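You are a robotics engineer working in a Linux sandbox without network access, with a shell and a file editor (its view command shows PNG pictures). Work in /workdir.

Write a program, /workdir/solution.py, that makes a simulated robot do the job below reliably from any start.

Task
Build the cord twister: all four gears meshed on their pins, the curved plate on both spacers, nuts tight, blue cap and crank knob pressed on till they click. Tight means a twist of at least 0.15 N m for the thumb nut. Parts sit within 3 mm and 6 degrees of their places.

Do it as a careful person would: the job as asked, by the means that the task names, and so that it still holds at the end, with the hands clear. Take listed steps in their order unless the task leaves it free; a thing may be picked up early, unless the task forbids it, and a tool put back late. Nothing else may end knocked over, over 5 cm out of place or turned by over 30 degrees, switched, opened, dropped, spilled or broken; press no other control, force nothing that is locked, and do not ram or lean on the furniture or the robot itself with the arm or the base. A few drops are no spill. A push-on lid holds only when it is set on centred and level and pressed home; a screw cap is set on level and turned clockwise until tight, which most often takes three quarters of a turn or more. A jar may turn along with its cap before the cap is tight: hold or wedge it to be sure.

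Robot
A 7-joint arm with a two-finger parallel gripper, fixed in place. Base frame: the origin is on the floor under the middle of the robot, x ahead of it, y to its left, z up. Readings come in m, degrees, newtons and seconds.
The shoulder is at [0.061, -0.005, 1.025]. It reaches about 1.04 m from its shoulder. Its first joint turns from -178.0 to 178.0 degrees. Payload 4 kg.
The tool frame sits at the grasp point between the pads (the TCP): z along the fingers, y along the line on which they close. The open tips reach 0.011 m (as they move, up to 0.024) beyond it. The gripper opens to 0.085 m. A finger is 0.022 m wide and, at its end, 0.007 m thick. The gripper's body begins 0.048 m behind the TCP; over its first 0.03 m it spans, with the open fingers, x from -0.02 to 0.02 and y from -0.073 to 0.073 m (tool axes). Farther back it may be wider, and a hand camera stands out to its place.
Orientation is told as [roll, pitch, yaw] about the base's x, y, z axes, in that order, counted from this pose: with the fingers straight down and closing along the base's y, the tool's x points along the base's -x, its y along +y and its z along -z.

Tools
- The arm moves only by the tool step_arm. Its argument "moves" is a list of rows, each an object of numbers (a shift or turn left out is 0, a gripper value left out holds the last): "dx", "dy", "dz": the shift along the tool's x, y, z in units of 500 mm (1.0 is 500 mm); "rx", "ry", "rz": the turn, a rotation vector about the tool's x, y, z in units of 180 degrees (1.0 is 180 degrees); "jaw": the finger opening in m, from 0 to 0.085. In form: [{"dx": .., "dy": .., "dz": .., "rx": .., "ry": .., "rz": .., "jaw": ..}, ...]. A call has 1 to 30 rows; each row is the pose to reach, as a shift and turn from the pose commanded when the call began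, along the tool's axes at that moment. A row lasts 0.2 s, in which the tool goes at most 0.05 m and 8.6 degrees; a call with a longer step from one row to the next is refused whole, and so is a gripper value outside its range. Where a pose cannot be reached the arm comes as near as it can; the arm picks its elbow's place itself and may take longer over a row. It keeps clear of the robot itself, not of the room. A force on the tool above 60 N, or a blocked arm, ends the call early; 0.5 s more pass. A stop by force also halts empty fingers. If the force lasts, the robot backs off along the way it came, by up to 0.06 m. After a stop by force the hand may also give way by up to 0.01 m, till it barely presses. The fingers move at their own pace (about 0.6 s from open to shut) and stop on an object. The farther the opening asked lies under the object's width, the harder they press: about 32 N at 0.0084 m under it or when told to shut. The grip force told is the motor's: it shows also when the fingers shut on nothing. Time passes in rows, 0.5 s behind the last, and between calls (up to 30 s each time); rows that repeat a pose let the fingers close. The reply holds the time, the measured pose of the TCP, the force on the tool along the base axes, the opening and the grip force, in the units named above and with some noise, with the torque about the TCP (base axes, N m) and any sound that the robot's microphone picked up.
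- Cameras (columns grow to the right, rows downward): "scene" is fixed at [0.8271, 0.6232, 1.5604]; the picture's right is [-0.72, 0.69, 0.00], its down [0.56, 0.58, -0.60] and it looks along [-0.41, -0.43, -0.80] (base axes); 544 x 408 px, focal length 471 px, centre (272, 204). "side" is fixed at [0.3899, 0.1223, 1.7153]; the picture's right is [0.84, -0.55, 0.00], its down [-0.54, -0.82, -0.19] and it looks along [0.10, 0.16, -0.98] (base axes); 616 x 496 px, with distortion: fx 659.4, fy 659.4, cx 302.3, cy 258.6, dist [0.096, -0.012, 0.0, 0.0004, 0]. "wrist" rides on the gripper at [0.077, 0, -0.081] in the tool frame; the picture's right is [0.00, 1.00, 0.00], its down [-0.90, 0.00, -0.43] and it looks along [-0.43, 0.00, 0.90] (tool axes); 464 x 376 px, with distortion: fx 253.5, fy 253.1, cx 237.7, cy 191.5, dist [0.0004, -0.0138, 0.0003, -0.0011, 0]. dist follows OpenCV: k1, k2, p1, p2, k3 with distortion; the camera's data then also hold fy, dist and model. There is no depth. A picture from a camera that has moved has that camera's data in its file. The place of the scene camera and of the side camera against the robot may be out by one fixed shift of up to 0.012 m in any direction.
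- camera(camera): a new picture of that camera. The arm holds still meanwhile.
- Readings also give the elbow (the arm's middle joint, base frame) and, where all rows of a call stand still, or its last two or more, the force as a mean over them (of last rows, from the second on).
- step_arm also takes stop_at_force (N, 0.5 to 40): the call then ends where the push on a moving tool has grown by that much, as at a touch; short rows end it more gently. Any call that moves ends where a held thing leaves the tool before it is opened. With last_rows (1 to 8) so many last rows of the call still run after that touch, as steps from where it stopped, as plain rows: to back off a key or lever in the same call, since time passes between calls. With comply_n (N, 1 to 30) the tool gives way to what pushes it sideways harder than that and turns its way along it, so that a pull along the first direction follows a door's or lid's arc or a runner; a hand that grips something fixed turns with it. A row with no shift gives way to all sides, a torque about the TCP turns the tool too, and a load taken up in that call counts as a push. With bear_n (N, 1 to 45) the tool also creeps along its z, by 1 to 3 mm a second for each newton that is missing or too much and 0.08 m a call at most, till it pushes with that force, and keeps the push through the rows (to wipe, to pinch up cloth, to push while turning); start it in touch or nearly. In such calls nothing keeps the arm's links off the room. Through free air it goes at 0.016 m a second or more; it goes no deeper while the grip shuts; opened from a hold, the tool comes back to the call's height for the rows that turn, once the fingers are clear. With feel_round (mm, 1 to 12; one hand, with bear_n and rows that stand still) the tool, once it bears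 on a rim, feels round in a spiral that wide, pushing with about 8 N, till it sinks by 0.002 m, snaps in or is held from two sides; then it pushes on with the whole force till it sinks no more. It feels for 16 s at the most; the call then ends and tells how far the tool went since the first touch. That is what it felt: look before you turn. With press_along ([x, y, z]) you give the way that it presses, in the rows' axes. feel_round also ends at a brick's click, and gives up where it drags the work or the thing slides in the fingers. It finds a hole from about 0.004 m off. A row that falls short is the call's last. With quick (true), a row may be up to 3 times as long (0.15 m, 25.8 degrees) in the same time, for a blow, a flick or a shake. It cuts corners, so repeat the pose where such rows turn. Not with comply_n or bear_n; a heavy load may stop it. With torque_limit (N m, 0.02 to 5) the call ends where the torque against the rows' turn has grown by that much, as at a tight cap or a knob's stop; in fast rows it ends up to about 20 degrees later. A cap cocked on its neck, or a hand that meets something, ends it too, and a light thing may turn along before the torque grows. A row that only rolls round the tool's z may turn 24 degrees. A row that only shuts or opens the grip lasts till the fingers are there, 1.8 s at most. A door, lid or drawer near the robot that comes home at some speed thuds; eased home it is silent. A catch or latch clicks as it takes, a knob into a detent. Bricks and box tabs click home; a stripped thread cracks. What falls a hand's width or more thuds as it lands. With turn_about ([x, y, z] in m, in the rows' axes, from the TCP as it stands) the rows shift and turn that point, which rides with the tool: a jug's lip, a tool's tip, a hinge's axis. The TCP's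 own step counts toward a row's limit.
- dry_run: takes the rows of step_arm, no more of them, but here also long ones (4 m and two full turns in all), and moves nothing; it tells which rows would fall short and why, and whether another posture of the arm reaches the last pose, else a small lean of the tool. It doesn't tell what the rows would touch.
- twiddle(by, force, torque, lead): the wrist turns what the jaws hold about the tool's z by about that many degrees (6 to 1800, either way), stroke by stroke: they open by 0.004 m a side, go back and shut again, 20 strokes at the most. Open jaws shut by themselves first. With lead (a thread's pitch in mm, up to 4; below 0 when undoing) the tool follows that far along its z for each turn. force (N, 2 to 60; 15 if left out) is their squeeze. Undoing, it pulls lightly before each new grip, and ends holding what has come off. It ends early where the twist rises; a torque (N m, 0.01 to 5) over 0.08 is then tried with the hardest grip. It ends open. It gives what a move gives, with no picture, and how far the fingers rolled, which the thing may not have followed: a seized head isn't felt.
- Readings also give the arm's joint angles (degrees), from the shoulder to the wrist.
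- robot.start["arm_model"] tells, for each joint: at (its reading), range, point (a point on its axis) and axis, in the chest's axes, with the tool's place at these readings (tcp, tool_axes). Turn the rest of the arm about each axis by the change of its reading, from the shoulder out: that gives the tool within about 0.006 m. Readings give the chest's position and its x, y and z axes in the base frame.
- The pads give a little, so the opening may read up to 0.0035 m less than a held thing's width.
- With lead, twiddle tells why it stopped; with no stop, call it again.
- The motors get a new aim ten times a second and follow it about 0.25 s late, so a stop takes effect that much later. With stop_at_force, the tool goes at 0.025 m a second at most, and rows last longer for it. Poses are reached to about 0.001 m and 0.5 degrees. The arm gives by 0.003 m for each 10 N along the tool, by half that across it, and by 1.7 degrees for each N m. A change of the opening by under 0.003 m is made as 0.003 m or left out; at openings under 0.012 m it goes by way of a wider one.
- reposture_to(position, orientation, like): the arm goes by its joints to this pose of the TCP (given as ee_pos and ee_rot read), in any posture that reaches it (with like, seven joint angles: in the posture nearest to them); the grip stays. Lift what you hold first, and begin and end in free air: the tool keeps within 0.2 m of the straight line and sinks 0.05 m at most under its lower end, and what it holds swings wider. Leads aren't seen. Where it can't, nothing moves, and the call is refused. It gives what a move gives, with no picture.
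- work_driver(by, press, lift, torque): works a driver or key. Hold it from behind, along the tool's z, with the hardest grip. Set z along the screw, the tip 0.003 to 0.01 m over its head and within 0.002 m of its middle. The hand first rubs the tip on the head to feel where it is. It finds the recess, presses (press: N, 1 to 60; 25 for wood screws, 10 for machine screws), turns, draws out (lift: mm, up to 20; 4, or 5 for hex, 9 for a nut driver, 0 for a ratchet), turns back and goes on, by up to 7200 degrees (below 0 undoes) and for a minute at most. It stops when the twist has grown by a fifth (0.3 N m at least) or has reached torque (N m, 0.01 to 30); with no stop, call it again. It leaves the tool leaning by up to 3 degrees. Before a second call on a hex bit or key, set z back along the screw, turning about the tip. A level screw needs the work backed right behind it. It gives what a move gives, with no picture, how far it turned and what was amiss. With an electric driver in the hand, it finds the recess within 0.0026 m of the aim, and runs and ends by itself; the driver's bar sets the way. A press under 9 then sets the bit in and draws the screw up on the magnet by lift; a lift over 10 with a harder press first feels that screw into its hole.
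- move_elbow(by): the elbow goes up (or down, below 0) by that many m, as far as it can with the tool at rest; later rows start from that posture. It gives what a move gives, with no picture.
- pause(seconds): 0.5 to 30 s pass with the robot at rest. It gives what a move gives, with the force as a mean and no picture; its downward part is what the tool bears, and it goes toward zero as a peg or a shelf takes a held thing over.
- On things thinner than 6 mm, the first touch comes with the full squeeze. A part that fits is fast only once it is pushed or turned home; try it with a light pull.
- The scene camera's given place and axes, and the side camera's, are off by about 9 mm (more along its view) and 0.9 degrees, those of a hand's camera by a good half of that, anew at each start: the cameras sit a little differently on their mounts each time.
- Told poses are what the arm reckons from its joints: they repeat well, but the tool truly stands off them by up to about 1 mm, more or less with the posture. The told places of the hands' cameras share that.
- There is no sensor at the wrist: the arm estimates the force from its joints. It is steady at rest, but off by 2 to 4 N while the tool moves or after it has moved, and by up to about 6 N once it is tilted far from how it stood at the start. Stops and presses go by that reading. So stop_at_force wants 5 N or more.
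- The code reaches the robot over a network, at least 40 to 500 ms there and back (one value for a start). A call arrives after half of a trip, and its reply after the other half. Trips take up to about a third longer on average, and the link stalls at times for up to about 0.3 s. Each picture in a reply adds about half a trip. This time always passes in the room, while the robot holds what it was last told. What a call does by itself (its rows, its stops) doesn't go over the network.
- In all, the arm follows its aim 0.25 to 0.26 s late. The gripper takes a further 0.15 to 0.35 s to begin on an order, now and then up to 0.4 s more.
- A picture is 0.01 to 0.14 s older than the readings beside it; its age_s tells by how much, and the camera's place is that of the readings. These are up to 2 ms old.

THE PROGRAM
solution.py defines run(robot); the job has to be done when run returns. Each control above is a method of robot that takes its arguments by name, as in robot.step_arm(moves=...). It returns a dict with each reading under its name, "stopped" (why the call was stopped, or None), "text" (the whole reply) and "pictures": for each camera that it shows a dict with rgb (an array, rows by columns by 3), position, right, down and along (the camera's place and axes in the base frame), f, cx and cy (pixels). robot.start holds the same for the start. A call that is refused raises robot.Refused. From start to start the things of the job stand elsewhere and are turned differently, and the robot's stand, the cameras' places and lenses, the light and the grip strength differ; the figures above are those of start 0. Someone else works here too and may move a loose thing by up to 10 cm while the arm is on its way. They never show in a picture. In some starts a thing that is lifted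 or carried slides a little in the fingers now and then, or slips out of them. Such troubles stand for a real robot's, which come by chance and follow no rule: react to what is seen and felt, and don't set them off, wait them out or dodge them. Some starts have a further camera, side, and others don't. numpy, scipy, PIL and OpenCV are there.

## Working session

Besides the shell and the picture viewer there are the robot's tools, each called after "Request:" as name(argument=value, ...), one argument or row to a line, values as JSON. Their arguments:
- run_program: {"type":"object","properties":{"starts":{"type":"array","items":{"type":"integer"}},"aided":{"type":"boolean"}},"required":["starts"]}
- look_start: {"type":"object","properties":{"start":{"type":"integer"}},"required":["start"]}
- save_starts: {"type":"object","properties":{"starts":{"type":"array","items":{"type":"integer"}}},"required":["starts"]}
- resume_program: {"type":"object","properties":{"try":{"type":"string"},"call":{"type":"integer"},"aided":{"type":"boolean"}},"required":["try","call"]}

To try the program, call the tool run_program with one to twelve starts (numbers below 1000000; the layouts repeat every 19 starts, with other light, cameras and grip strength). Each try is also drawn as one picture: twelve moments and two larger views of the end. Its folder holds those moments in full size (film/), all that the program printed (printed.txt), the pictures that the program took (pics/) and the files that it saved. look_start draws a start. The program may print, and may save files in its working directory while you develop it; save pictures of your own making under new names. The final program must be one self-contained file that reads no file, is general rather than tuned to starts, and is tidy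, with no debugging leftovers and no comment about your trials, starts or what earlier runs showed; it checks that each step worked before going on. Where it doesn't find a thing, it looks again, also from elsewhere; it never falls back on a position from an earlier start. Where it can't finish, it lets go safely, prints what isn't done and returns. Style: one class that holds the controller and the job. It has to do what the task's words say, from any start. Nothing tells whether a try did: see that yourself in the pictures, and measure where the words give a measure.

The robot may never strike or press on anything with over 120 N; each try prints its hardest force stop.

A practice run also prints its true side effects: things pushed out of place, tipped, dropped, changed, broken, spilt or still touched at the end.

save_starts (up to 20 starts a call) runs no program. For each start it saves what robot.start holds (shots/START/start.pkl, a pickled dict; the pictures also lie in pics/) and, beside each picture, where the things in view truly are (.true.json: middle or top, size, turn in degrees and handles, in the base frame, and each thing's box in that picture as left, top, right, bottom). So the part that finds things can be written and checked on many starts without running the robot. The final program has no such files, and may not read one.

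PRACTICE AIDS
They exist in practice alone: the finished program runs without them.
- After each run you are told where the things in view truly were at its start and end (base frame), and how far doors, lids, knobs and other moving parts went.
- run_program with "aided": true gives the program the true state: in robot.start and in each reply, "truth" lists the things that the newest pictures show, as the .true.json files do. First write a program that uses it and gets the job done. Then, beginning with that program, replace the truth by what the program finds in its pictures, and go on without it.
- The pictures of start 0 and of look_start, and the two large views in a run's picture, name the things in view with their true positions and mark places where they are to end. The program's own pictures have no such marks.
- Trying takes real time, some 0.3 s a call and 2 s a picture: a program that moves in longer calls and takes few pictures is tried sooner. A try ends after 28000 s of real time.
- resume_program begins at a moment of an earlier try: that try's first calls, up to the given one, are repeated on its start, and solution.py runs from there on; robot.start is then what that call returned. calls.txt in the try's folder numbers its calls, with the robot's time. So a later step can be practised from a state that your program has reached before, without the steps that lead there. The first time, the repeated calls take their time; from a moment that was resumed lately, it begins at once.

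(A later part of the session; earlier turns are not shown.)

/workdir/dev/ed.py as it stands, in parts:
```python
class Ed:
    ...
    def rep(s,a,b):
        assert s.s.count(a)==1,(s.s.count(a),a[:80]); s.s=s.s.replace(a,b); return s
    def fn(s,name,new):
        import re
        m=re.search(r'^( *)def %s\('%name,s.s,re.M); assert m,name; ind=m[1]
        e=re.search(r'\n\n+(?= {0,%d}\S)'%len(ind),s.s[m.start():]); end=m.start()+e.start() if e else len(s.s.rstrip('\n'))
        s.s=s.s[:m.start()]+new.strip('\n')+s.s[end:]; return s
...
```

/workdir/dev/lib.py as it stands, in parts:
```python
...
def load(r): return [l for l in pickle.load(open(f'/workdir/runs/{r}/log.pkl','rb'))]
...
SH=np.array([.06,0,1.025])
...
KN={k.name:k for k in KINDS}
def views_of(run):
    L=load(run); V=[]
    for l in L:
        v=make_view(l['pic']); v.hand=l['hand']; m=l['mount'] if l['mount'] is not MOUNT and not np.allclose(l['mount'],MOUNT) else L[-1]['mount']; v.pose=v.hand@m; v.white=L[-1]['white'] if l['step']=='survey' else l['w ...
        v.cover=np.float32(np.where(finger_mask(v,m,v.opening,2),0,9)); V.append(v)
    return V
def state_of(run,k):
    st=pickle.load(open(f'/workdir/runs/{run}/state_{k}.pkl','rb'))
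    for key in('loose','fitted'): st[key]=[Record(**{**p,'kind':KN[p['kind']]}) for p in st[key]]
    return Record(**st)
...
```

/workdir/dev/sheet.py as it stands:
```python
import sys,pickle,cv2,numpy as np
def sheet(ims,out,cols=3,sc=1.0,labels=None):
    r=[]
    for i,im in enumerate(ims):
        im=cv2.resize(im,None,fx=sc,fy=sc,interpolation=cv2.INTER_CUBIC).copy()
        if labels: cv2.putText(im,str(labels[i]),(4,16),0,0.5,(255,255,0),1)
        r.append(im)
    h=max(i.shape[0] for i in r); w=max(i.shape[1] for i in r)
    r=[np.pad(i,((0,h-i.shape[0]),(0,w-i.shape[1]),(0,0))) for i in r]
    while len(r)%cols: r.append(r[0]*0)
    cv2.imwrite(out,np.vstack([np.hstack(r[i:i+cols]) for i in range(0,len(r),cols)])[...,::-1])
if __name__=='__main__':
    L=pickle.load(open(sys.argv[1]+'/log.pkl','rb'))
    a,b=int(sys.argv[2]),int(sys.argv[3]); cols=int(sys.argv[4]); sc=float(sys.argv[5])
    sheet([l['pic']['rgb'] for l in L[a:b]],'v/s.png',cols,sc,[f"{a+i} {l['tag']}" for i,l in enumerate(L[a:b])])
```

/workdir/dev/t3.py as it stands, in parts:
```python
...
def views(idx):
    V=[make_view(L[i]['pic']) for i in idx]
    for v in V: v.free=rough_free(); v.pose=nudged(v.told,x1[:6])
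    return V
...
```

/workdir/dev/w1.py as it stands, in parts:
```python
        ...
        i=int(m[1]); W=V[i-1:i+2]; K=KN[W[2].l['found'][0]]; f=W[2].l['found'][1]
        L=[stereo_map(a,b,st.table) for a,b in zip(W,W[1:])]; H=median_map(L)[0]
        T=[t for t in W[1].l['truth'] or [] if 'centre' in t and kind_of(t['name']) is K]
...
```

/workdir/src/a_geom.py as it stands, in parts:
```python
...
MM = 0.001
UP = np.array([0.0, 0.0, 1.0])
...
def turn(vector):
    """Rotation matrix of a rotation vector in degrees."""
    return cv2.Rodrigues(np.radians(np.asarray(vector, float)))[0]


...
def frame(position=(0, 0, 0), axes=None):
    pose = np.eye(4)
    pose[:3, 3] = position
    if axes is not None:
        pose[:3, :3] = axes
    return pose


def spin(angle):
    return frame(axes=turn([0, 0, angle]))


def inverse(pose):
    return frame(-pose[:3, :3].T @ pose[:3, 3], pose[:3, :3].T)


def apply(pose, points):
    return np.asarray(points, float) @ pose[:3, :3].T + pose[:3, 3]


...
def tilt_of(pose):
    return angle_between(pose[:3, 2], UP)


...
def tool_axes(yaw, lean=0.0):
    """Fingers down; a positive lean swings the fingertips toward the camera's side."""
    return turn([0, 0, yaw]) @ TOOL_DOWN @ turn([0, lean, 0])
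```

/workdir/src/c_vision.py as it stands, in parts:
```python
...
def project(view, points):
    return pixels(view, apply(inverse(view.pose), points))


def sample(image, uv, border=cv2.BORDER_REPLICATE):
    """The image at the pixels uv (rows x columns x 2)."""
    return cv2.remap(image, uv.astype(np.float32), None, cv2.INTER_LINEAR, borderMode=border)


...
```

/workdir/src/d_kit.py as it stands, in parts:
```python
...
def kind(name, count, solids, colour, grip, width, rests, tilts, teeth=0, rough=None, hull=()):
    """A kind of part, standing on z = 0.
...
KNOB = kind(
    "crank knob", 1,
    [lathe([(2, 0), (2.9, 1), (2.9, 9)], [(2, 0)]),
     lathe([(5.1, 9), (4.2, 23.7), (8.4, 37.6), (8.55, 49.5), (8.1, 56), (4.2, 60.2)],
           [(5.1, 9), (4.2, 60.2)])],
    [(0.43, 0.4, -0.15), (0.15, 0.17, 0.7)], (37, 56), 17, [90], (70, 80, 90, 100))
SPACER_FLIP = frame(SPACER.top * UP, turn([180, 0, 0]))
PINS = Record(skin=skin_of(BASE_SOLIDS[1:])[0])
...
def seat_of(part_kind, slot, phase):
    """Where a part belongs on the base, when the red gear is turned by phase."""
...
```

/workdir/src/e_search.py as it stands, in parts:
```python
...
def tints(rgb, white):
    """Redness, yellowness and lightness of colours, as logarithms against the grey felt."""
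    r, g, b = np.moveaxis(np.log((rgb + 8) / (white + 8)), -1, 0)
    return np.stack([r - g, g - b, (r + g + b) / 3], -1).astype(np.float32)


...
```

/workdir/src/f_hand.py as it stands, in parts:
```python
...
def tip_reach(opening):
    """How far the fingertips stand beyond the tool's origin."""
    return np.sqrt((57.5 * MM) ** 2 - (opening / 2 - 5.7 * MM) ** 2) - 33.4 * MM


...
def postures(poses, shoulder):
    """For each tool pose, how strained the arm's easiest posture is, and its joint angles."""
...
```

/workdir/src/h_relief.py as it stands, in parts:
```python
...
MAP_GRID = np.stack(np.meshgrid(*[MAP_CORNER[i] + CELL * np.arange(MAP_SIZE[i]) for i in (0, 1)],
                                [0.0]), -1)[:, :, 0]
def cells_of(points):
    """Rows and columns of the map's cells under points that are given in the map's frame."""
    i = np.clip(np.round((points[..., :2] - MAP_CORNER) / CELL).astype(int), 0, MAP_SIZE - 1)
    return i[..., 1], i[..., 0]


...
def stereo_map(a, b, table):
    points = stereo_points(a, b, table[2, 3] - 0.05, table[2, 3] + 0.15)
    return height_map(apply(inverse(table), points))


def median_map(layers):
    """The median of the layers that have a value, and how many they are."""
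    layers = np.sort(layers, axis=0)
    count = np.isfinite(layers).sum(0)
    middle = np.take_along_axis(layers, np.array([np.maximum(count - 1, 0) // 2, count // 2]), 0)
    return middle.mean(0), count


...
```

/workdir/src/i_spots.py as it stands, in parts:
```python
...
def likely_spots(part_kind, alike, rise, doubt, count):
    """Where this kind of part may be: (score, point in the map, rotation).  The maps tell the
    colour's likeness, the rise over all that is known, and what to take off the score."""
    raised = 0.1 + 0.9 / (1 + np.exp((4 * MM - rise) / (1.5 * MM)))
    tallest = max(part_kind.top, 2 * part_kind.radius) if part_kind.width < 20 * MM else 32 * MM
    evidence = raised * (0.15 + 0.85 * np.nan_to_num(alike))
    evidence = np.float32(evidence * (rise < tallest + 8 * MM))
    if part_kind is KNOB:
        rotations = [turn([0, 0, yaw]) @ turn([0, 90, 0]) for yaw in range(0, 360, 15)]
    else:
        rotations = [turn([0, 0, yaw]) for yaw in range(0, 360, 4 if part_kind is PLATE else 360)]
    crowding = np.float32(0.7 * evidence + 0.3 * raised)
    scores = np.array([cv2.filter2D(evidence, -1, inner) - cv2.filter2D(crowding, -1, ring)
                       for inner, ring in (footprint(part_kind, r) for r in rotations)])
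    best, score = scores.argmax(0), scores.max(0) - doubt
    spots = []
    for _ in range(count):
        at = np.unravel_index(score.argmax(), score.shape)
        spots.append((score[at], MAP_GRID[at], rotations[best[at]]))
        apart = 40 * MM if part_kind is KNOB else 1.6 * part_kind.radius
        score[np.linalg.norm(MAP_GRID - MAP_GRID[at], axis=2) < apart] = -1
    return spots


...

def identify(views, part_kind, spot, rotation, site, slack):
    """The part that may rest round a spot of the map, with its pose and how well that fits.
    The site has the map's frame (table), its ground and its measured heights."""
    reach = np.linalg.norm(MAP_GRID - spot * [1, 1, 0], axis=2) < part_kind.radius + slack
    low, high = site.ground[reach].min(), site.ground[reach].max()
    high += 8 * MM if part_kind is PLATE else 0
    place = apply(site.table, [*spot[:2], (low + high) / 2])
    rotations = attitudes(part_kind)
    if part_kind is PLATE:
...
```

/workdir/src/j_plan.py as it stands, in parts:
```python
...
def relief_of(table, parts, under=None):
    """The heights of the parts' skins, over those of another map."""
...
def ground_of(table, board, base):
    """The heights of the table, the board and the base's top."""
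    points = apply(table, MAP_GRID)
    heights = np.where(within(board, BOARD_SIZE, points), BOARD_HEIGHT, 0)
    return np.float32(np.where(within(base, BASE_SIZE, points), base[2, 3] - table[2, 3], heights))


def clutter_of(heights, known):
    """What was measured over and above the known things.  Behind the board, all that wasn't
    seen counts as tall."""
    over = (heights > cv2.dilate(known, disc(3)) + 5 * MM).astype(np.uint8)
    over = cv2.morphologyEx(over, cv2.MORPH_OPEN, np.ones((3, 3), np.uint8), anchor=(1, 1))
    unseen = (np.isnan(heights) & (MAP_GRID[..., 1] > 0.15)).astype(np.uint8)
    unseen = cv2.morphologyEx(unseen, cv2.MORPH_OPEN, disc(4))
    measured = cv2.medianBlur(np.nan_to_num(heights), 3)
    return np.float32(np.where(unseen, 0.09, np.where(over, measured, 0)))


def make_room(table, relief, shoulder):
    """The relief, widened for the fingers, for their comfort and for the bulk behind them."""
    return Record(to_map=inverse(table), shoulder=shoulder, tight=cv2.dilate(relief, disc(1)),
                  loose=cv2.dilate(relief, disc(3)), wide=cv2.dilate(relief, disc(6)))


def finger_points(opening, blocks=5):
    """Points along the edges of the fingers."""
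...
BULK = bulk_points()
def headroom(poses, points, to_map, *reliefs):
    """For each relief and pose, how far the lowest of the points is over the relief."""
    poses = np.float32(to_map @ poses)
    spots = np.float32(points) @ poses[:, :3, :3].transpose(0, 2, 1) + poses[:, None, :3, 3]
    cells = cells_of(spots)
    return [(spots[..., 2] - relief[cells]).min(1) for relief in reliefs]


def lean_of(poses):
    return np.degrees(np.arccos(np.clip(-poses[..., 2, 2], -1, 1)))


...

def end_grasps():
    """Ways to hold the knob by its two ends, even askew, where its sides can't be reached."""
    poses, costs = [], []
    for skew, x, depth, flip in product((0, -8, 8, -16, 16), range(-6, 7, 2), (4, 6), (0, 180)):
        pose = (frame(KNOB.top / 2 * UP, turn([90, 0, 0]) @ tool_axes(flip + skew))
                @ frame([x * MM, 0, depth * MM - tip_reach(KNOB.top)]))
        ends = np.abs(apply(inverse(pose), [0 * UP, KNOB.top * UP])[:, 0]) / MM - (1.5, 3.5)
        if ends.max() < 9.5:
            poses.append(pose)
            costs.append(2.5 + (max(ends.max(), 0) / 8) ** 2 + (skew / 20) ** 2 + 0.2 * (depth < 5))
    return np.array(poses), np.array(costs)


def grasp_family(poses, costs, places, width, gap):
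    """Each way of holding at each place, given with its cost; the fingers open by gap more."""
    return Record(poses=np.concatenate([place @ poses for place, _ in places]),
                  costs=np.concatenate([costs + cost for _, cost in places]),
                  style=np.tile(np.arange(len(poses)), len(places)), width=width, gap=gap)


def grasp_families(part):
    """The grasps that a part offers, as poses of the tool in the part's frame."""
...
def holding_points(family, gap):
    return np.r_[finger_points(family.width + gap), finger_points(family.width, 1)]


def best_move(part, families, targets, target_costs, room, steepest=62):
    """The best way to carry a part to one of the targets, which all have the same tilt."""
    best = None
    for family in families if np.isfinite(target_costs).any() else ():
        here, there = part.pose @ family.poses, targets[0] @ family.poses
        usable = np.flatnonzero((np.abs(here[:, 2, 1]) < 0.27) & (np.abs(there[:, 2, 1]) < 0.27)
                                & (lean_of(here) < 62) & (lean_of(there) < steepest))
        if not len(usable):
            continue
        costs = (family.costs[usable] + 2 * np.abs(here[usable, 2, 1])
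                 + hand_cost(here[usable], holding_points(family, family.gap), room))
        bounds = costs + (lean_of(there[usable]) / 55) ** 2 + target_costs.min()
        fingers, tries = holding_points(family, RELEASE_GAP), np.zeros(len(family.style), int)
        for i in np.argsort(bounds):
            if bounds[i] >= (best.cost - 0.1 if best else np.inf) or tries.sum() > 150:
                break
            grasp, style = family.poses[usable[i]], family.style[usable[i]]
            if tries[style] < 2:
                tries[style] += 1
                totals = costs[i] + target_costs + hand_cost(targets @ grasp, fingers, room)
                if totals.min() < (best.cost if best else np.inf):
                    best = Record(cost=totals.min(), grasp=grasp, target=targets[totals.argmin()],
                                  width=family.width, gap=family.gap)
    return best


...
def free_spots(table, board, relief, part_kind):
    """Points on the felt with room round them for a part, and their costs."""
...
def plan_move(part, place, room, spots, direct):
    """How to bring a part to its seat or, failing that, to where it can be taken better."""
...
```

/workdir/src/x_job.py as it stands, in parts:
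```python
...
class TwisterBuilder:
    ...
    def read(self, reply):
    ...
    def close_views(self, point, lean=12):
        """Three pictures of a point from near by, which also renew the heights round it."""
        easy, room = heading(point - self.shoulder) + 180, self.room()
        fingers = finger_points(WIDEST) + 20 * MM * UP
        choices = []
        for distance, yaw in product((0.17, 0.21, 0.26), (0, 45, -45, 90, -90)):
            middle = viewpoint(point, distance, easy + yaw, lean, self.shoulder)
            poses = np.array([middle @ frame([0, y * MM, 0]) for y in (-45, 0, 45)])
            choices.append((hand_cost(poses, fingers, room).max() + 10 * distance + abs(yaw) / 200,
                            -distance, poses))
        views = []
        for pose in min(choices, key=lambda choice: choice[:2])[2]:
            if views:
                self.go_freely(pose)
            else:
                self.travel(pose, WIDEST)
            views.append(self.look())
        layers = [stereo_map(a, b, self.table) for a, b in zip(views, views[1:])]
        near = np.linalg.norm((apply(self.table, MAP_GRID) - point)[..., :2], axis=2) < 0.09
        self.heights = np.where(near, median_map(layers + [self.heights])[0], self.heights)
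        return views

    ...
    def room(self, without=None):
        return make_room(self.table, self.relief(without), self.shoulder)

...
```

View /workdir/v/a.png

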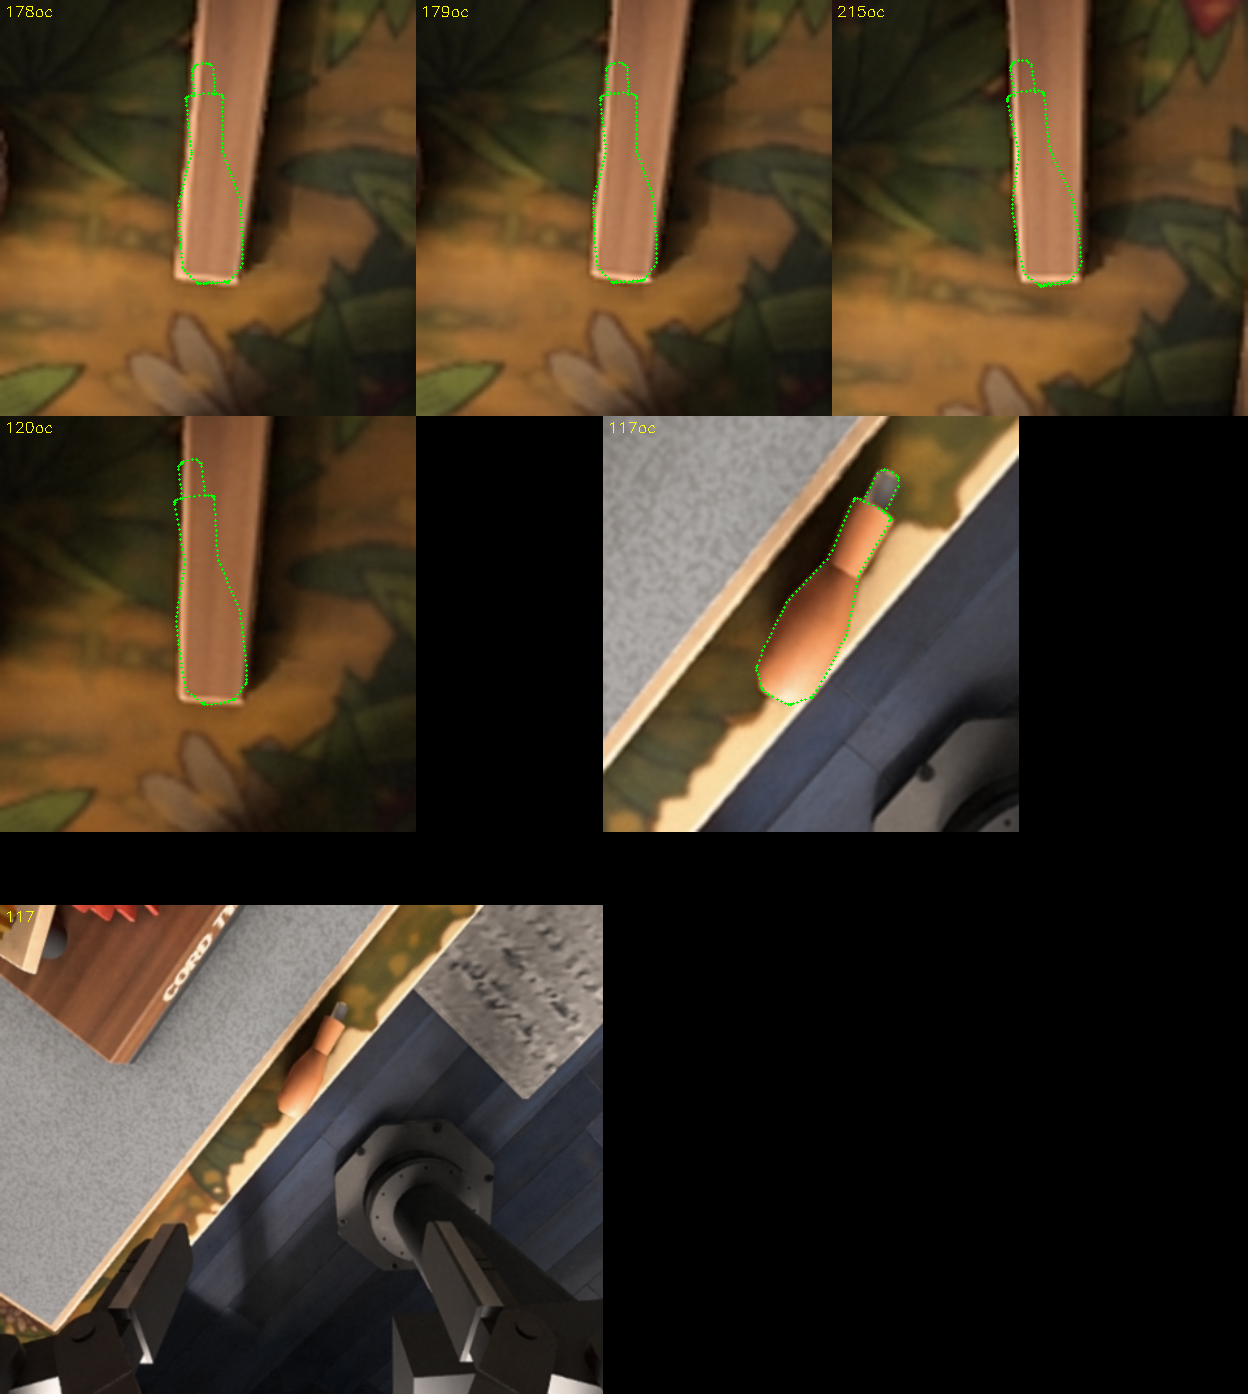

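```bash
cd /workdir && export OMP_NUM_THREADS=1 && sed -n 1,118p src/h_relief.py | head -75; cat > dev/k2.py <<'EOF'
exec(open('/workdir/dev/lib.py').read())
# rebuild the scene at a LOCATE event
def scene(run,i,k):
    import os
    f=f'/workdir/dev/scene_{run}_{i}.pkl'
    if os.path.exists(f): return pickle.load(open(f,'rb'))
    V=views_of(run); st=state_of(run,k); H=st.heights
    sw=[j for j in range(i) if V[j].l['tag']=='sweep'][-13:]
    if V[sw[0]].l['step']==V[i].l['step']: S=[V[j] for j in sw]; H=median_map([stereo_map(a,b,st.table) for a,b in zip(S,S[1:])])[0]
    W=V[i-1:i+2]; pose=W[2].l['found'][1]; K=KN[W[2].l['found'][0]]
    L=[stereo_map(a,b,st.table) for a,b in zip(W,W[1:])]; near=np.linalg.norm((apply(st.table,MAP_GRID)-apply(pose,K.middle))[...,:2],axis=2)<.09
    H=np.where(near,median_map(L+[H])[0],H)
    o=dict(H=H,table=st.table,board=st.board,base=W[1].l['base'],phase=W[1].l['phase'],fitted=W[1].l['fitted'],pose=pose,K=K.name); pickle.dump(o,open(f,'wb')); return o
def setup(o):
    o=Record(**o); part=Record(kind=KN[o.K],pose=o.pose); g=ground_of(o.table,o.board,o.base)
    built=[Record(kind=PINS,pose=o.base)]+[Record(kind=KN[n],pose=o.base@seat_of(KN[n],s,o.phase)) for n,s in o.fitted]
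    others=relief_of(o.table,built,g); rel=np.maximum(others,clutter_of(o.H,relief_of(o.table,[part],others)))
    return o,part,rel
CASES=[('012_start114',100,10),('012_start114',168,10),('012_start122',121,10),('012_start122',157,10),('012_start123',117,10),('012_start115',132,10)]
if __name__=='__main__':
    ims=[]
    for c in CASES:
        o,part,rel=setup(scene(*c)); t0=time.time()
        m=plan_move(part,o.base@seat_of(part.kind,0,o.phase),make_room(o.table,rel,SH),free_spots(o.table,o.board,rel,part.kind),True)
        r,cc=cells_of(apply(inverse(o.table)@part.pose,part.kind.middle)); w=42
        im=cv2.applyColorMap(np.uint8(np.clip(rel/0.06,0,1)**.6*255),cv2.COLORMAP_TURBO)[...,::-1].copy()
        im[cells_of(apply(inverse(o.table)@part.pose,part.kind.skin))]=255
        if m:
            T=m.start@m.grasp; im[cells_of(apply(inverse(o.table)@T,finger_points(m.width+m.gap,2)))]=(255,0,255)
            print(c,'cost %.2f w %.0f gap %.0f lean %.0f roll %.0f'%(m.cost,m.width*1e3,m.gap*1e3,lean_of(T),np.degrees(np.arcsin(T[2,1]))),'ends',apply(inverse(m.grasp),[0*UP,KNOB.top*UP])[:,0]*1e3,'depth %.1f'%(1e3*(tip_reach(m.width)-apply(inverse(m.grasp),46*MM*UP)[2])),m.seated,'%.1fs'%(time.time()-t0))
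        else: print(c,None)
        im=np.pad(im,((w,w),(w,w),(0,0)))[r:r+2*w,cc:cc+2*w]; ims.append(cv2.resize(im[::-1],None,fx=5,fy=5,interpolation=0))
    sheet(ims,'/workdir/v/a.png',3,1.,[c[0][-3:]+' %d'%c[1] for c in CASES])
EOF
python3 dev/k2.py
```

```text
# ---------------------------------------------------------------- heights from two pictures

def stereo_points(a, b, low, high):
    """Points between two heights that both views show."""
    between = b.pose[:3, 3] - a.pose[:3, 3]
    across = unit(between)
    along = unit(across * across[2] - UP)
    axes = np.c_[across, np.cross(along, across), along]
    focal, size = 230.0, 500
    scale = focal * np.linalg.norm(between)
    ahead = unit(a.pose[:3, 2] + b.pose[:3, 2] + 2 * a.hand[:3, 2]) @ axes
    middle = focal * ahead[:2] / ahead[2]
    eye = a.pose[2, 3]
    least = int(scale / (eye - low)) - 8
    count = 16 * int(np.ceil((scale / max(eye - high, 0.09) + 8 - least) / 16))
    columns, rows = np.meshgrid(*[np.arange(size)] * 2)
    u, v = columns - size / 2 + middle[0], rows - size / 2 + middle[1]
    images, valid = [], []
    for view, shift in ((a, least / 2), (b, -least / 2)):
        rays = np.dstack([u + shift, v, np.full_like(u, focal)])
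        uv = pixels(view, rays @ axes.T @ view.pose[:3, :3])
        valid.append(cv2.erode(in_sight(view, uv).astype(np.uint8), disc(1)) > 0)
        images.append(np.log(sample(cv2.GaussianBlur(view.rgb, (0, 0), 0.6), uv) + 20))
    if (valid[0] & valid[1]).sum() < 1000:
        return np.zeros((0, 3))
    images[1] += np.median((images[0] - images[1])[valid[0] & valid[1]], axis=0)
    noise = np.random.default_rng(0).integers(0, 255, (2, size, size, 3))
    images = [np.pad(np.where(seen[..., None], np.clip((image - 3) * 97, 0, 255), fill)
                     .astype(np.uint8), ((0, 0), (count, 0), (0, 0)))
              for image, seen, fill in zip(images, valid, noise)]
    matcher = cv2.StereoSGBM_create(
        0, count, 5, P1=900, P2=6000, disp12MaxDiff=1, preFilterCap=31, uniquenessRatio=8,
        speckleWindowSize=80, speckleRange=1, mode=cv2.STEREO_SGBM_MODE_HH)
    offset = matcher.compute(*images)[:, count:] / 16
    inner = [cv2.erode(seen.astype(np.uint8), disc(3)) > 0 for seen in valid]
    match = np.clip(np.round(columns - offset).astype(int), 0, size - 1)
    good = (offset > 0.5) & inner[0] & inner[1][rows, match]
    rays = np.dstack([u + least / 2, v, np.full_like(u, focal)])[good]
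    points = rays / focal * (scale / (offset[good] + least))[:, None] @ axes.T + a.pose[:3, 3]
    return points[(points[:, 2] > low) & (points[:, 2] < high)]


def table_level(points):
    """The height at which the table, the board and the base's top all have points."""
    edges = np.arange(points[:, 2].min() - 0.04, points[:, 2].max() + 0.04, 0.5 * MM)
    counts = ndimage.gaussian_filter1d(np.histogram(points[:, 2], edges)[0].astype(float), 2.5)
    middles = edges[:-1] + 0.25 * MM
    support = sum(np.sqrt(np.interp(middles + step, middles, counts))
                  for step in (0, BOARD_HEIGHT, BOARD_HEIGHT + BASE_HEIGHT))
    return middles[support.argmax()]


# ---------------------------------------------------------------- maps of the table

CELL = 2 * MM
MAP_CORNER = np.array([-0.50, -0.26])
MAP_SIZE = np.array([500, 300])
MAP_GRID = np.stack(np.meshgrid(*[MAP_CORNER[i] + CELL * np.arange(MAP_SIZE[i]) for i in (0, 1)],
                                [0.0]), -1)[:, :, 0]


def cells_of(points):
    """Rows and columns of the map's cells under points that are given in the map's frame."""
    i = np.clip(np.round((points[..., :2] - MAP_CORNER) / CELL).astype(int), 0, MAP_SIZE - 1)
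    return i[..., 1], i[..., 0]


def height_map(points):
    """The highest point over each cell, or nan."""
    heights = np.full(MAP_SIZE[::-1], np.nan, np.float32)
    np.fmax.at(heights, cells_of(points), points[:, 2])
    return heights

('012_start114', 100, 10) cost 5.63 w 60 gap 8 lean 0 roll 0 ends [-8.3  8.3] depth 6.0 False 0.5s
('012_start114', 168, 10) None
('012_start122', 121, 10) cost 6.00 w 60 gap 8 lean 10 roll -3 ends [-10.3   6.3] depth 4.0 False 0.5s
('012_start122', 157, 10) None
('012_start123', 117, 10) None
('012_start115', 132, 10) cost 2.92 w 17 gap 6 lean 0 roll 0 ends [ 35.5 -24.7] depth 5.0 False 0.5s
```

View /workdir/v/a.png

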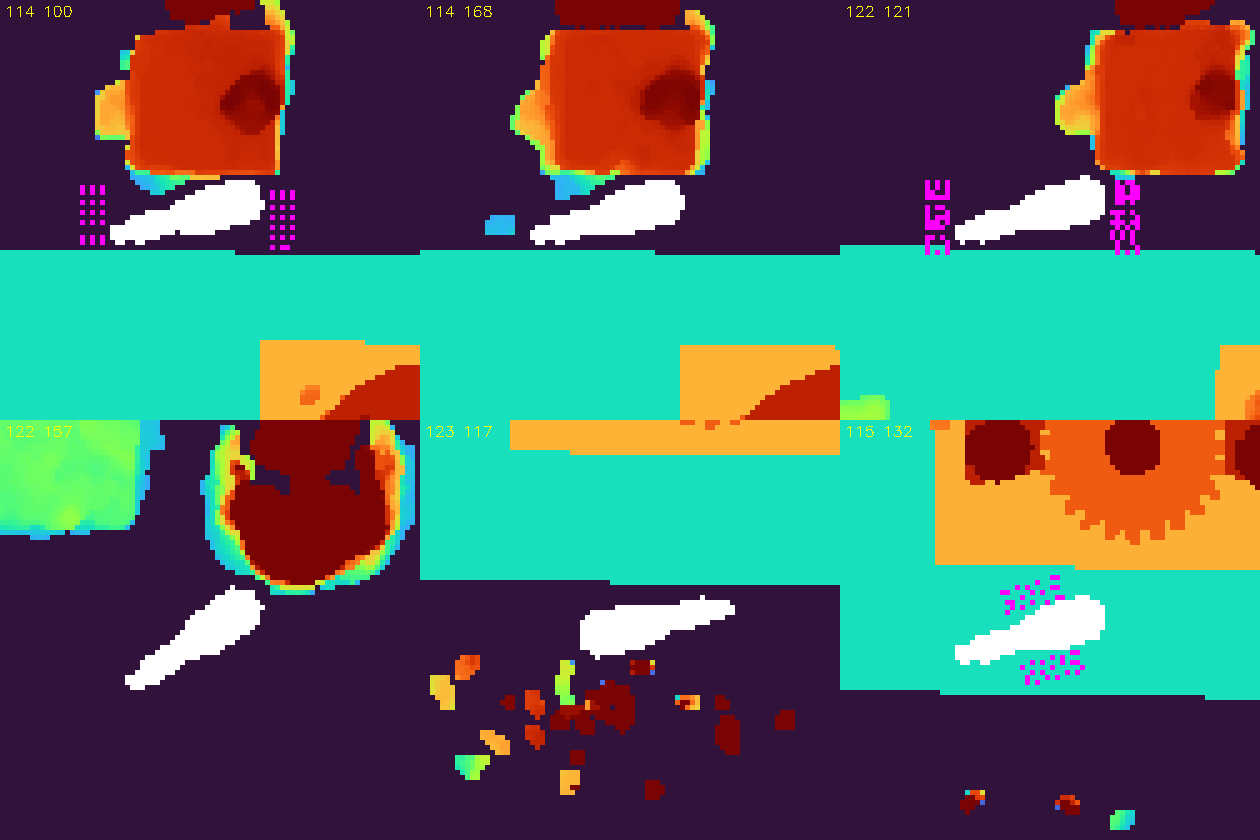

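```bash
cd /workdir && sed -n 75,118p src/h_relief.py; sed -n 161,175p src/h_relief.py; grep -n "median_map" src/*.py; sed -n 1,40p src/c_vision.py; cat dev/ed.py
```

```text
def stereo_map(a, b, table):
    points = stereo_points(a, b, table[2, 3] - 0.05, table[2, 3] + 0.15)
    return height_map(apply(inverse(table), points))


def median_map(layers):
    """The median of the layers that have a value, and how many they are."""
    layers = np.sort(layers, axis=0)
    count = np.isfinite(layers).sum(0)
    middle = np.take_along_axis(layers, np.array([np.maximum(count - 1, 0) // 2, count // 2]), 0)
    return middle.mean(0), count


def find_rectangle(filled, size, yaws):
    """The pose, in the map's frame, of the rectangle that stands out best in a map of shares."""
    ring = size + 30 * MM
    share = size.prod() / ring.prod()
    span = np.arange(-0.45, 0.45, CELL)
    grid = np.stack(np.meshgrid(span, span, [0.0]), -1)[:, :, 0]
    best = (None, 0.0)
    for yaw in yaws:
        spots = grid @ turn([0, 0, yaw]).T
        plan = sample(np.float32(filled), (spots[..., :2] - MAP_CORNER) / CELL, cv2.BORDER_CONSTANT)
        on = box_mean(plan, size, CELL)
        score = on - (box_mean(plan, ring, CELL) - share * on) / (1 - share)
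        at = np.unravel_index(score.argmax(), score.shape)
        if score[at] > best[1]:
            best = frame(spots[at], turn([0, 0, yaw])), score[at]
    return best


def find_base(heights, table):
    """The base's pose, but for half a turn, and a score."""
    top = BOARD_HEIGHT + BASE_HEIGHT
    filled = np.abs(heights - top) < 7 * MM
    pose, score = find_rectangle(filled, BASE_SIZE, range(0, 180, 2))
    if pose is None:
        return None, 0.0
    on_it = (np.abs(apply(inverse(pose), MAP_GRID)[..., :2]) < BASE_SIZE / 2).all(-1)
    return table @ shifted(pose, np.median(heights[on_it & filled]) * UP), score


def within(pose, size, points, margin=0.0):
    """Which points lie over a rectangle that has this pose."""
    return (np.abs(apply(inverse(pose), points)[..., :2]) < size / 2 + margin).all(-1)


def colours_at(views, points):
    """The colours that each view shows at a grid of points; nan where it doesn't see them."""
    layers = []
    for view in views:
        uv = project(view, points)
        layers.append(np.where(in_sight(view, uv)[..., None], sample(view.rgb, uv), np.nan))
    return np.array(layers, np.float32)
src/h_relief.py:82:def median_map(layers):
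src/x_job.py:210:        return median_map([stereo_map(a, b, self.table) for a, b in zip(views, views[1:])])[0]
src/x_job.py:238:        colours, _ = median_map(colours_at(views, points + level[..., None] * UP))
src/x_job.py:283:        self.heights = np.where(near, median_map(layers + [self.heights])[0], self.heights)

# ---------------------------------------------------------------- pictures

def make_view(picture):
    """A picture with its lens and its told place."""
    axes = np.c_[picture["right"], picture["down"], picture["along"]]
    told = frame(picture["position"], Rotation.from_matrix(axes).as_matrix())
    return Record(rgb=np.asarray(picture["rgb"], np.float32), told=told, pose=told, cover=None,
                  focal=np.array([picture["f"], picture.get("fy", picture["f"])]),
                  centre=np.array([picture["cx"], picture["cy"]]) - 0.5,
                  lens=np.array(picture.get("dist", np.zeros(5)), float))


def pixels(view, local):
    """Pixels of points that are given in the camera's frame."""
    depth = np.maximum(local[..., 2], 0.005)
    x, y = np.clip(local[..., 0] / depth, -1.6, 1.6), np.clip(local[..., 1] / depth, -1.6, 1.6)
    k1, k2, p1, p2, k3 = view.lens
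    r2 = x * x + y * y
    gain = 1 + r2 * (k1 + r2 * (k2 + r2 * k3))
    u = x * gain + 2 * p1 * x * y + p2 * (r2 + 2 * x * x)
    v = y * gain + p1 * (r2 + 2 * y * y) + 2 * p2 * x * y
    return np.stack([u, v], -1) * view.focal + view.centre


def project(view, points):
    return pixels(view, apply(inverse(view.pose), points))


def sample(image, uv, border=cv2.BORDER_REPLICATE):
    """The image at the pixels uv (rows x columns x 2)."""
    return cv2.remap(image, uv.astype(np.float32), None, cv2.INTER_LINEAR, borderMode=border)


def in_sight(view, uv, depth=1.0):
    """Which pixels lie in the picture with nothing known to be nearer than depth."""
    size = np.array(view.rgb.shape[1::-1])
    seen = ((uv > 2) & (uv < size - 3)).all(-1)
    if view.cover is not None:
        i = np.clip(np.round(uv).astype(int), 0, size - 1)
class Ed:
    def __init__(s,name): s.p='/workdir/'+name; s.s=open(s.p).read()
    def rep(s,a,b):
        assert s.s.count(a)==1,(s.s.count(a),a[:80]); s.s=s.s.replace(a,b); return s
    def fn(s,name,new):
        import re
        m=re.search(r'^( *)def %s\('%name,s.s,re.M); assert m,name; ind=m[1]
        e=re.search(r'\n\n+(?= {0,%d}\S)'%len(ind),s.s[m.start():]); end=m.start()+e.start() if e else len(s.s.rstrip('\n'))
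        s.s=s.s[:m.start()]+new.strip('\n')+s.s[end:]; return s
    def __enter__(s): return s
    def __exit__(s,t,*a):
        if not t: open(s.p,'w').write(s.s)
```

```bash
cd /workdir && export OMP_NUM_THREADS=1 && cp -r src /tmp/src_before_012 && cat > /tmp/e.py <<'EOF'
exec(open('/workdir/dev/ed.py').read())
with Ed('src/h_relief.py') as e:
    e.fn('median_map','''
def median_map(layers, least=1):
    """The lower median of the layers, where at least so many of them have a value."""
    layers = np.sort(layers, axis=0)
    count = np.isfinite(layers).sum(0)
    middle, = np.take_along_axis(layers, np.maximum(count - 1, 0)[None] // 2, 0)
    return np.where(count < least, np.nan, middle)
''')
with Ed('src/j_plan.py') as e:
    e.rep('''    unseen = (np.isnan''','''    _, labels, stats, _ = cv2.connectedComponentsWithStats(over)
    over &= (stats[:, cv2.CC_STAT_AREA] > 30)[labels]
    unseen = (np.isnan''')
    e.fn('end_grasps','''
def cross_grasps(height, width, depths, leans, cost):
    """Ways to hold a lying part from above, at this height on its axis, with the fingertips so
    many millimetres beyond the axis."""
    poses = [frame(height * UP, tool_axes(0, side * lean))
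             @ frame((depth * MM - tip_reach(width)) * UP)
             for depth, lean, side in product(depths, leans, (-1, 1))]
    return np.array(poses), cost + 0.25 * np.repeat(max(depths) - np.array(depths), 2 * len(leans))


def end_grasps(part_kind):
    """Ways to hold a lying part by its two ends, even askew."""
    length, faces = part_kind.top, (1.5, 3.5) if part_kind is KNOB else 2.5
    poses, costs = [], []
    for skew, x, depth, flip in product((0, -8, 8, -16, 16), range(-6, 7), (4, 6), (0, 180)):
        pose = (frame(length / 2 * UP, turn([90, 0, 0]) @ tool_axes(flip + skew))
                @ frame([x * MM, 0, depth * MM - tip_reach(length)]))
        off = (np.abs(apply(inverse(pose), [0 * UP, length * UP])[:, 0]) / MM - faces).max()
        if off < 8:
            poses.append(pose)
            costs.append(2.5 + (max(off, 0) / 5) ** 2 + (skew / 20) ** 2 + 0.2 * (depth < 5))
    return np.array(poses), np.array(costs)
''')
    e.rep('''    if part_kind is KNOB:
        places = [(spin(level + a), 0.0) for a in range(0, 360, 10)]
        families.append(grasp_family(*end_grasps(), places, KNOB.top, 8 * MM))
    return families''','''    if 90 in part_kind.rests and abs(tilt_of(part.pose) - 90) < 20:
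        places = [(spin(level + a), 0.0) for a in range(0, 360, 6)]
        shallow = cross_grasps(part_kind.grip.mean(), part_kind.width, (2, 1, 0), [90], 2.6)
        families += [grasp_family(*shallow, places, part_kind.width, 6 * MM),
                     grasp_family(*end_grasps(part_kind), places[::2], part_kind.top, 8 * MM)]
        if part_kind is KNOB:
            by_neck = cross_grasps(KNOB_NECK, KNOB_NECK_WIDTH, (4, 2), (90, 105, 120), 2.2)
            families.append(grasp_family(*by_neck, places, KNOB_NECK_WIDTH, 8 * MM))
    return families''')
    e.rep('''(np.abs(here[:, 2, 1]) < 0.27) & (np.abs(there[:, 2, 1]) < 0.27)''','''(np.abs(here[:, 2, 1]) < 0.33) & (np.abs(there[:, 2, 1]) < 0.33)''')
with Ed('src/d_kit.py') as e:
    e.rep('''SPACER_FLIP =''','''KNOB_NECK, KNOB_NECK_WIDTH = 16 * MM, 10.2 * MM
SPACER_FLIP =''')
with Ed('src/i_spots.py') as e:
    e.rep('''def identify(''','''def peg_tint(views, knob):
    """How far from grey the pictures are where this pose has the knob's steel peg."""
    peg = apply(knob, np.outer(np.linspace(2, 6.5, 6), UP) * MM)
    seen = [tints(sample(view.rgb, project(view, peg)[None])[0], view.white) for view in views]
    return np.median(np.abs(np.vstack(seen)[:, :2]).sum(1))


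def identify(''')
with Ed('src/x_job.py') as e:
    e.rep("median_map([stereo_map(a, b, self.table) for a, b in zip(views, views[1:])])[0]","median_map([stereo_map(a, b, self.table) for a, b in zip(views, views[1:])], 2)")
    e.rep("colours, _ = median_map(","colours = median_map(")
    e.rep('''        near = np.linalg.norm((apply(self.table, MAP_GRID) - point)[..., :2], axis=2) < 0.09
        self.heights = np.where(near, median_map(layers + [self.heights])[0], self.heights)''','''        near = np.linalg.norm((apply(self.table, MAP_GRID) - point)[..., :2], axis=2) < 0.09
        self.heights = np.where(near, median_map(layers + [self.heights], 2), self.heights)''')
EOF
python3 /tmp/e.py; sed -i 's/median_map(\[stereo_map(a,b,st.table) for a,b in zip(S,S\[1:\])\])\[0\]/median_map([stereo_map(a,b,st.table) for a,b in zip(S,S[1:])],2)/; s/median_map(L+\[H\])\[0\]/median_map(L+[H],2)/; s/if V\[sw\[0\]\].l\[.step.\]==V\[i\].l\[.step.\]: S=/if True: S=/' dev/k2.py; sed -i 's/H=median_map(L)\[0\]/H=median_map(L)/' dev/w1.py; rm dev/scene_*; python3 dev/k2.py; cat dev/w2.py | head -20; cat dev/u9.py dev/u10.py | cut -c1-220
```

```text
('012_start114', 100, 10) cost 6.44 w 60 gap 8 lean 6 roll -2 ends [-7.3  9.3] depth 4.0 False 0.5s
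('012_start114', 168, 10) cost 6.00 w 60 gap 8 lean 6 roll -2 ends [-7.3  9.3] depth 4.0 False 0.6s
('012_start122', 121, 10) None
('012_start122', 157, 10) None
('012_start123', 117, 10) cost 4.15 w 17 gap 6 lean 45 roll -0 ends [ 30.41 -12.16] depth -1.4 True 0.6s
('012_start115', 132, 10) cost 2.91 w 17 gap 6 lean 0 roll 0 ends [ 35.5 -24.7] depth 5.0 False 0.6s
exec(open('/workdir/dev/lib.py').read())
def events(pat='*'):
    for f in sorted(glob.glob(f'/workdir/dev/loc_{pat}.pkl')):
        for e in pickle.load(open(f,'rb')):
            e=Record(**e); e.K=KN[e.K]; e.H=np.float32(e.H)
            for w in e.W: w.rgb=np.float32(w.rgb); w.cover=np.float32(w.cover)
            yield e
def error(e,pose):
    if e.t is None: return 999,0
    K=e.K; c=apply(pose,[0,.0254,.003] if K is PLATE else [0,0,K.top/2]); dt=abs(tilt_of(pose)-e.t['tilt'])
    if K is SPACER: dt=min(dt,abs(180-tilt_of(pose)-e.t['tilt']))
    return np.linalg.norm(c-e.t['centre'])*1000,dt
if __name__=='__main__':
  S={}
  for e in events():
    ground=ground_of(e.table,e.board,e.base); top=relief_of(e.table,[Record(kind=e.K,pose=e.found)]); top=cv2.morphologyEx(top,cv2.MORPH_CLOSE,np.ones((2,2)))
    inner=cv2.erode(np.uint8(top>0),disc(1))>0; ring=(cv2.dilate(np.uint8(top>0),disc(5))>0)&~(cv2.dilate(np.uint8(top>0),disc(2))>0)
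    d=(e.H-top)[inner]; ok=np.isfinite(d); er,dt=error(e,e.found); r=(e.H-ground)[ring]
    S.setdefault((e.K.name[-6:],er<3 and dt<8),[]).append('%.1f/%.1f/%02d'%(np.mean(np.minimum(np.abs(d[ok]),.008))*1000,np.median(d[ok])*1000,100*np.mean(r>.004)))
  for k in sorted(S): print(k,' '.join(S[k]))
exec(open('/workdir/dev/lib.py').read())
for n in map(int,sys.argv[1:]):
    d=mapped(n); c=np.load(f'dev/col_{n}.npz'); tint=np.nan_to_num(tints(c['C'],c['white']),nan=9); t0=time.time()
    for v in d.V: v.white=c['white']
    ground=np.float32(c['ground']); ground[within(d.base,BASE_SIZE,apply(d.table,MAP_GRID))]=BOARD_HEIGHT+BASE_HEIGHT
    rise=np.nan_to_num(d.H)-ground; rise[within(d.base,BASE_SIZE,apply(d.table,MAP_GRID),2*MM)]=0
    res=[]; outside=(np.abs(apply(inverse(d.board)@d.table,MAP_GRID)[...,:2])-BOARD_SIZE/2).max(-1); doubt=np.clip((outside-.09)*8,0,.4)
    for K in KINDS:
        T=[t for t in d.T if kind_of(t['name']) is K]
        for sc,p,R in likely_spots(K,likeness(c['C'],c['white'],K),rise,doubt,K.count+2):
            w=apply(d.table,p+.01*UP); W=best_views(d.S,w)
            if len(W)<2 or sc<.15: continue
            part=identify(W,K,p,d.table[:3,:3]@R,Record(table=d.table,ground=ground,heights=d.H),12*MM)
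            ctr=apply(part.pose,[0,.0254,.003] if K is PLATE else [0,0,K.top/2]); t=min(T,key=lambda t:np.linalg.norm(ctr-t['centre']))
            res.append((K.name,sc,part.score,(ctr-t['centre'])*1000,tilt_of(part.pose),t['tilt'],part.pose,wrap(heading(part.pose[:3,0])-t['yaw'])))
    pickle.dump(res,open(f'dev/det_{n}.pkl','wb')); print(n,'%.0fs'%(time.time()-t0),end=' ')
exec(open('/workdir/dev/lib.py').read())
for K in KINDS:
    T=[];F=[];B=[]
    for n in range(19):
        k=0
        for nm,sc,ps,e,ti,tt,P,dy in pickle.load(open(f'dev/det_{n}.pkl','rb')):
            if nm!=K.name: continue
            e=np.linalg.norm(e)
            if K is SPACER: tt=min(tt,180-tt); ti=min(ti,180-ti)
            if e>20: F.append((sc+ps,'%d:%02d/%02d'%(n,sc*100,ps*100)))
            else:
                T.append((sc+ps,'%d:%02d/%02d'%(n,sc*100,ps*100))); k+=1
                if e>3 or abs(ti-tt)>8 or K in(RED_GEAR,PLATE) and abs(dy)>2: B.append('%d:e%d t%d:%d y%d'%(n,e,ti,tt,dy))
        if k!=K.count: B.append('%d:COUNT%d'%(n,k))
    print(K.name,'| true low',*[t[1] for t in sorted(T)[:5]],'| false high',*[t[1] for t in sorted(F)[::-1][:4]],'|',*B)
```

View /workdir/v/a.png

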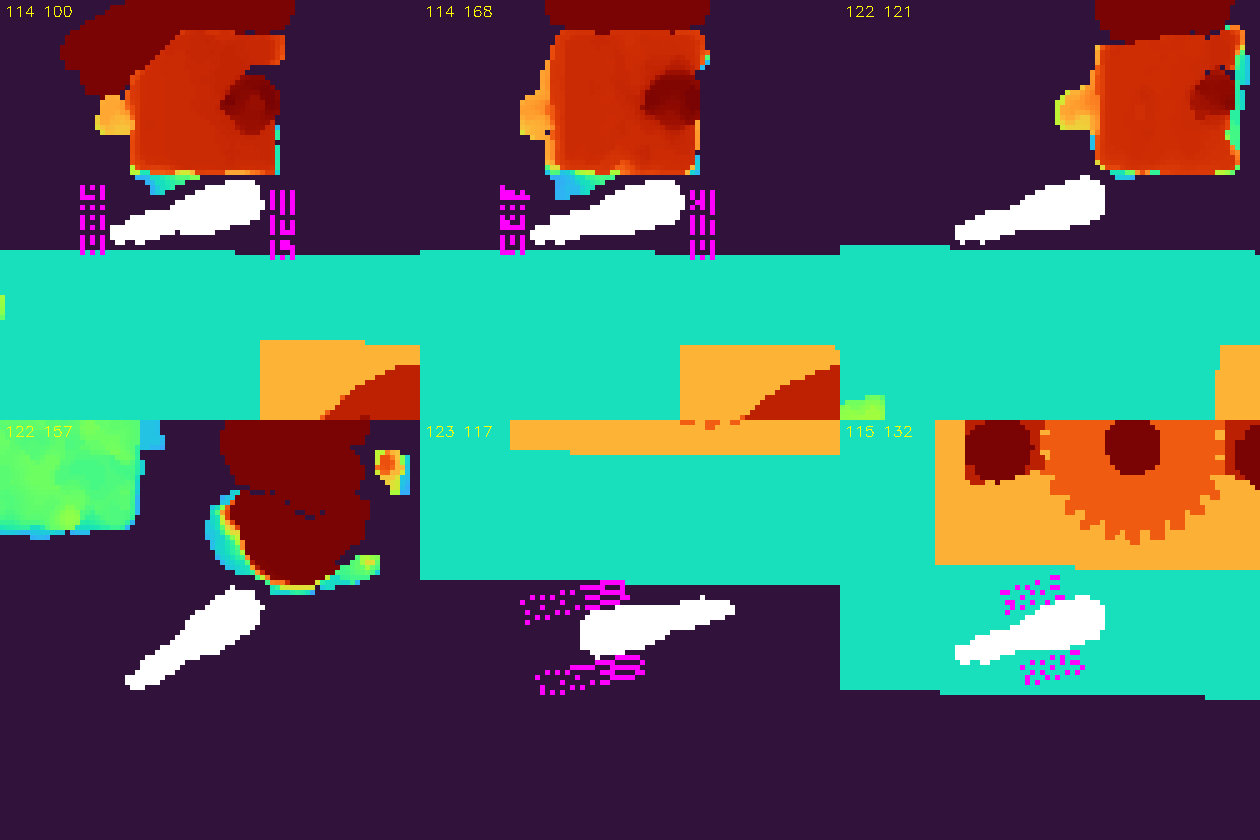

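```bash
cd /workdir && export OMP_NUM_THREADS=1 && cat > /tmp/e.py <<'EOF'
exec(open('/workdir/dev/ed.py').read())
with Ed('src/h_relief.py') as e:
    e.fn('median_map','''
def median_map(layers, least=1):
    """The median of the layers, where at least so many of them have a value."""
    layers = np.sort(layers, axis=0)
    count = np.isfinite(layers).sum(0)
    middle = np.take_along_axis(layers, np.array([np.maximum(count - 1, 0) // 2, count // 2]), 0)
    return np.where(count < least, np.nan, middle.mean(0))


def merged_heights(layers):
    """One map from several.  Near the table's edge the floor misleads, so two must agree."""
    middle = median_map(layers)
    agreeing = (np.abs(layers - middle) < 4 * MM).sum(0)
    return np.where((agreeing < 2) & (MAP_GRID[..., 1] < -0.09), np.nan, middle)
''')
    e.rep('''def median_map(layers, least=1):
    """The median of the layers, where at least so many of them have a value."""''','''def median_map(layers):
    """The median of the layers that have a value."""''')
    e.rep("return np.where(count < least, np.nan, middle.mean(0))","return middle.mean(0)")
with Ed('src/x_job.py') as e:
    e.rep("median_map([stereo_map(a, b, self.table) for a, b in zip(views, views[1:])], 2)","merged_heights([stereo_map(a, b, self.table) for a, b in zip(views, views[1:])])")
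    e.rep("median_map(layers + [self.heights], 2)","merged_heights(layers + [self.heights])")
EOF
python3 /tmp/e.py; sed -i 's/median_map(\[stereo_map(a,b,st.table) for a,b in zip(S,S\[1:\])\],2)/merged_heights([stereo_map(a,b,st.table) for a,b in zip(S,S[1:])])/; s/median_map(L+\[H\],2)/merged_heights(L+[H])/' dev/k2.py; rm dev/scene_*; python3 dev/k2.py
cat > dev/k3.py <<'EOF'
exec(open('/workdir/dev/k2.py').read().split("if __name__")[0])
for c in CASES[2:4]:
    o,part,rel=setup(scene(*c)); room=make_room(o.table,rel,SH)
    for f in grasp_families(part):
        here=part.pose@f.poses; u=(np.abs(here[:,2,1])<.33)&(lean_of(here)<62); P=here[u]
        t,=headroom(P,holding_points(f,f.gap),room.to_map,room.tight); b,=headroom(P,BULK,room.to_map,room.wide); s,_=postures(P,SH)
        A,B,C=t>1.2*MM,b>5*MM,s<1
        print(c[1],'w%.0f g%.0f'%(f.width*1e3,f.gap*1e3),len(P),'fingers',A.sum(),'bulk',B.sum(),'reach',C.sum(),'fb',(A&B).sum(),'fr',(A&C).sum(),'all',(A&B&C).sum())
EOF
python3 dev/k3.py
```

```text
('012_start114', 100, 10) cost 6.42 w 60 gap 8 lean 6 roll -2 ends [-7.3  9.3] depth 4.0 False 0.5s
('012_start114', 168, 10) cost 6.00 w 60 gap 8 lean 6 roll -2 ends [-7.3  9.3] depth 4.0 False 0.6s
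('012_start122', 121, 10) None
('012_start122', 157, 10) None
('012_start123', 117, 10) cost 4.15 w 17 gap 6 lean 45 roll -0 ends [ 30.41 -12.16] depth -1.4 True 0.6s
('012_start115', 132, 10) cost 2.91 w 17 gap 6 lean 0 roll 0 ends [ 35.5 -24.7] depth 5.0 False 0.6s
121 w17 g11 3852 fingers 6 bulk 1473 reach 786 fb 5 fr 0 all 0
121 w17 g6 3852 fingers 20 bulk 1473 reach 786 fb 17 fr 0 all 0
121 w17 g6 42 fingers 0 bulk 39 reach 18 fb 0 fr 0 all 0
121 w60 g8 1880 fingers 0 bulk 1116 reach 940 fb 0 fr 0 all 0
121 w10 g8 84 fingers 0 bulk 82 reach 36 fb 0 fr 0 all 0
157 w17 g11 3852 fingers 262 bulk 592 reach 0 fb 143 fr 0 all 0
157 w17 g6 3852 fingers 270 bulk 592 reach 0 fb 146 fr 0 all 0
157 w17 g6 42 fingers 4 bulk 0 reach 0 fb 0 fr 0 all 0
157 w60 g8 1880 fingers 0 bulk 597 reach 564 fb 0 fr 0 all 0
157 w10 g8 84 fingers 48 bulk 67 reach 8 fb 35 fr 0 all 0
```

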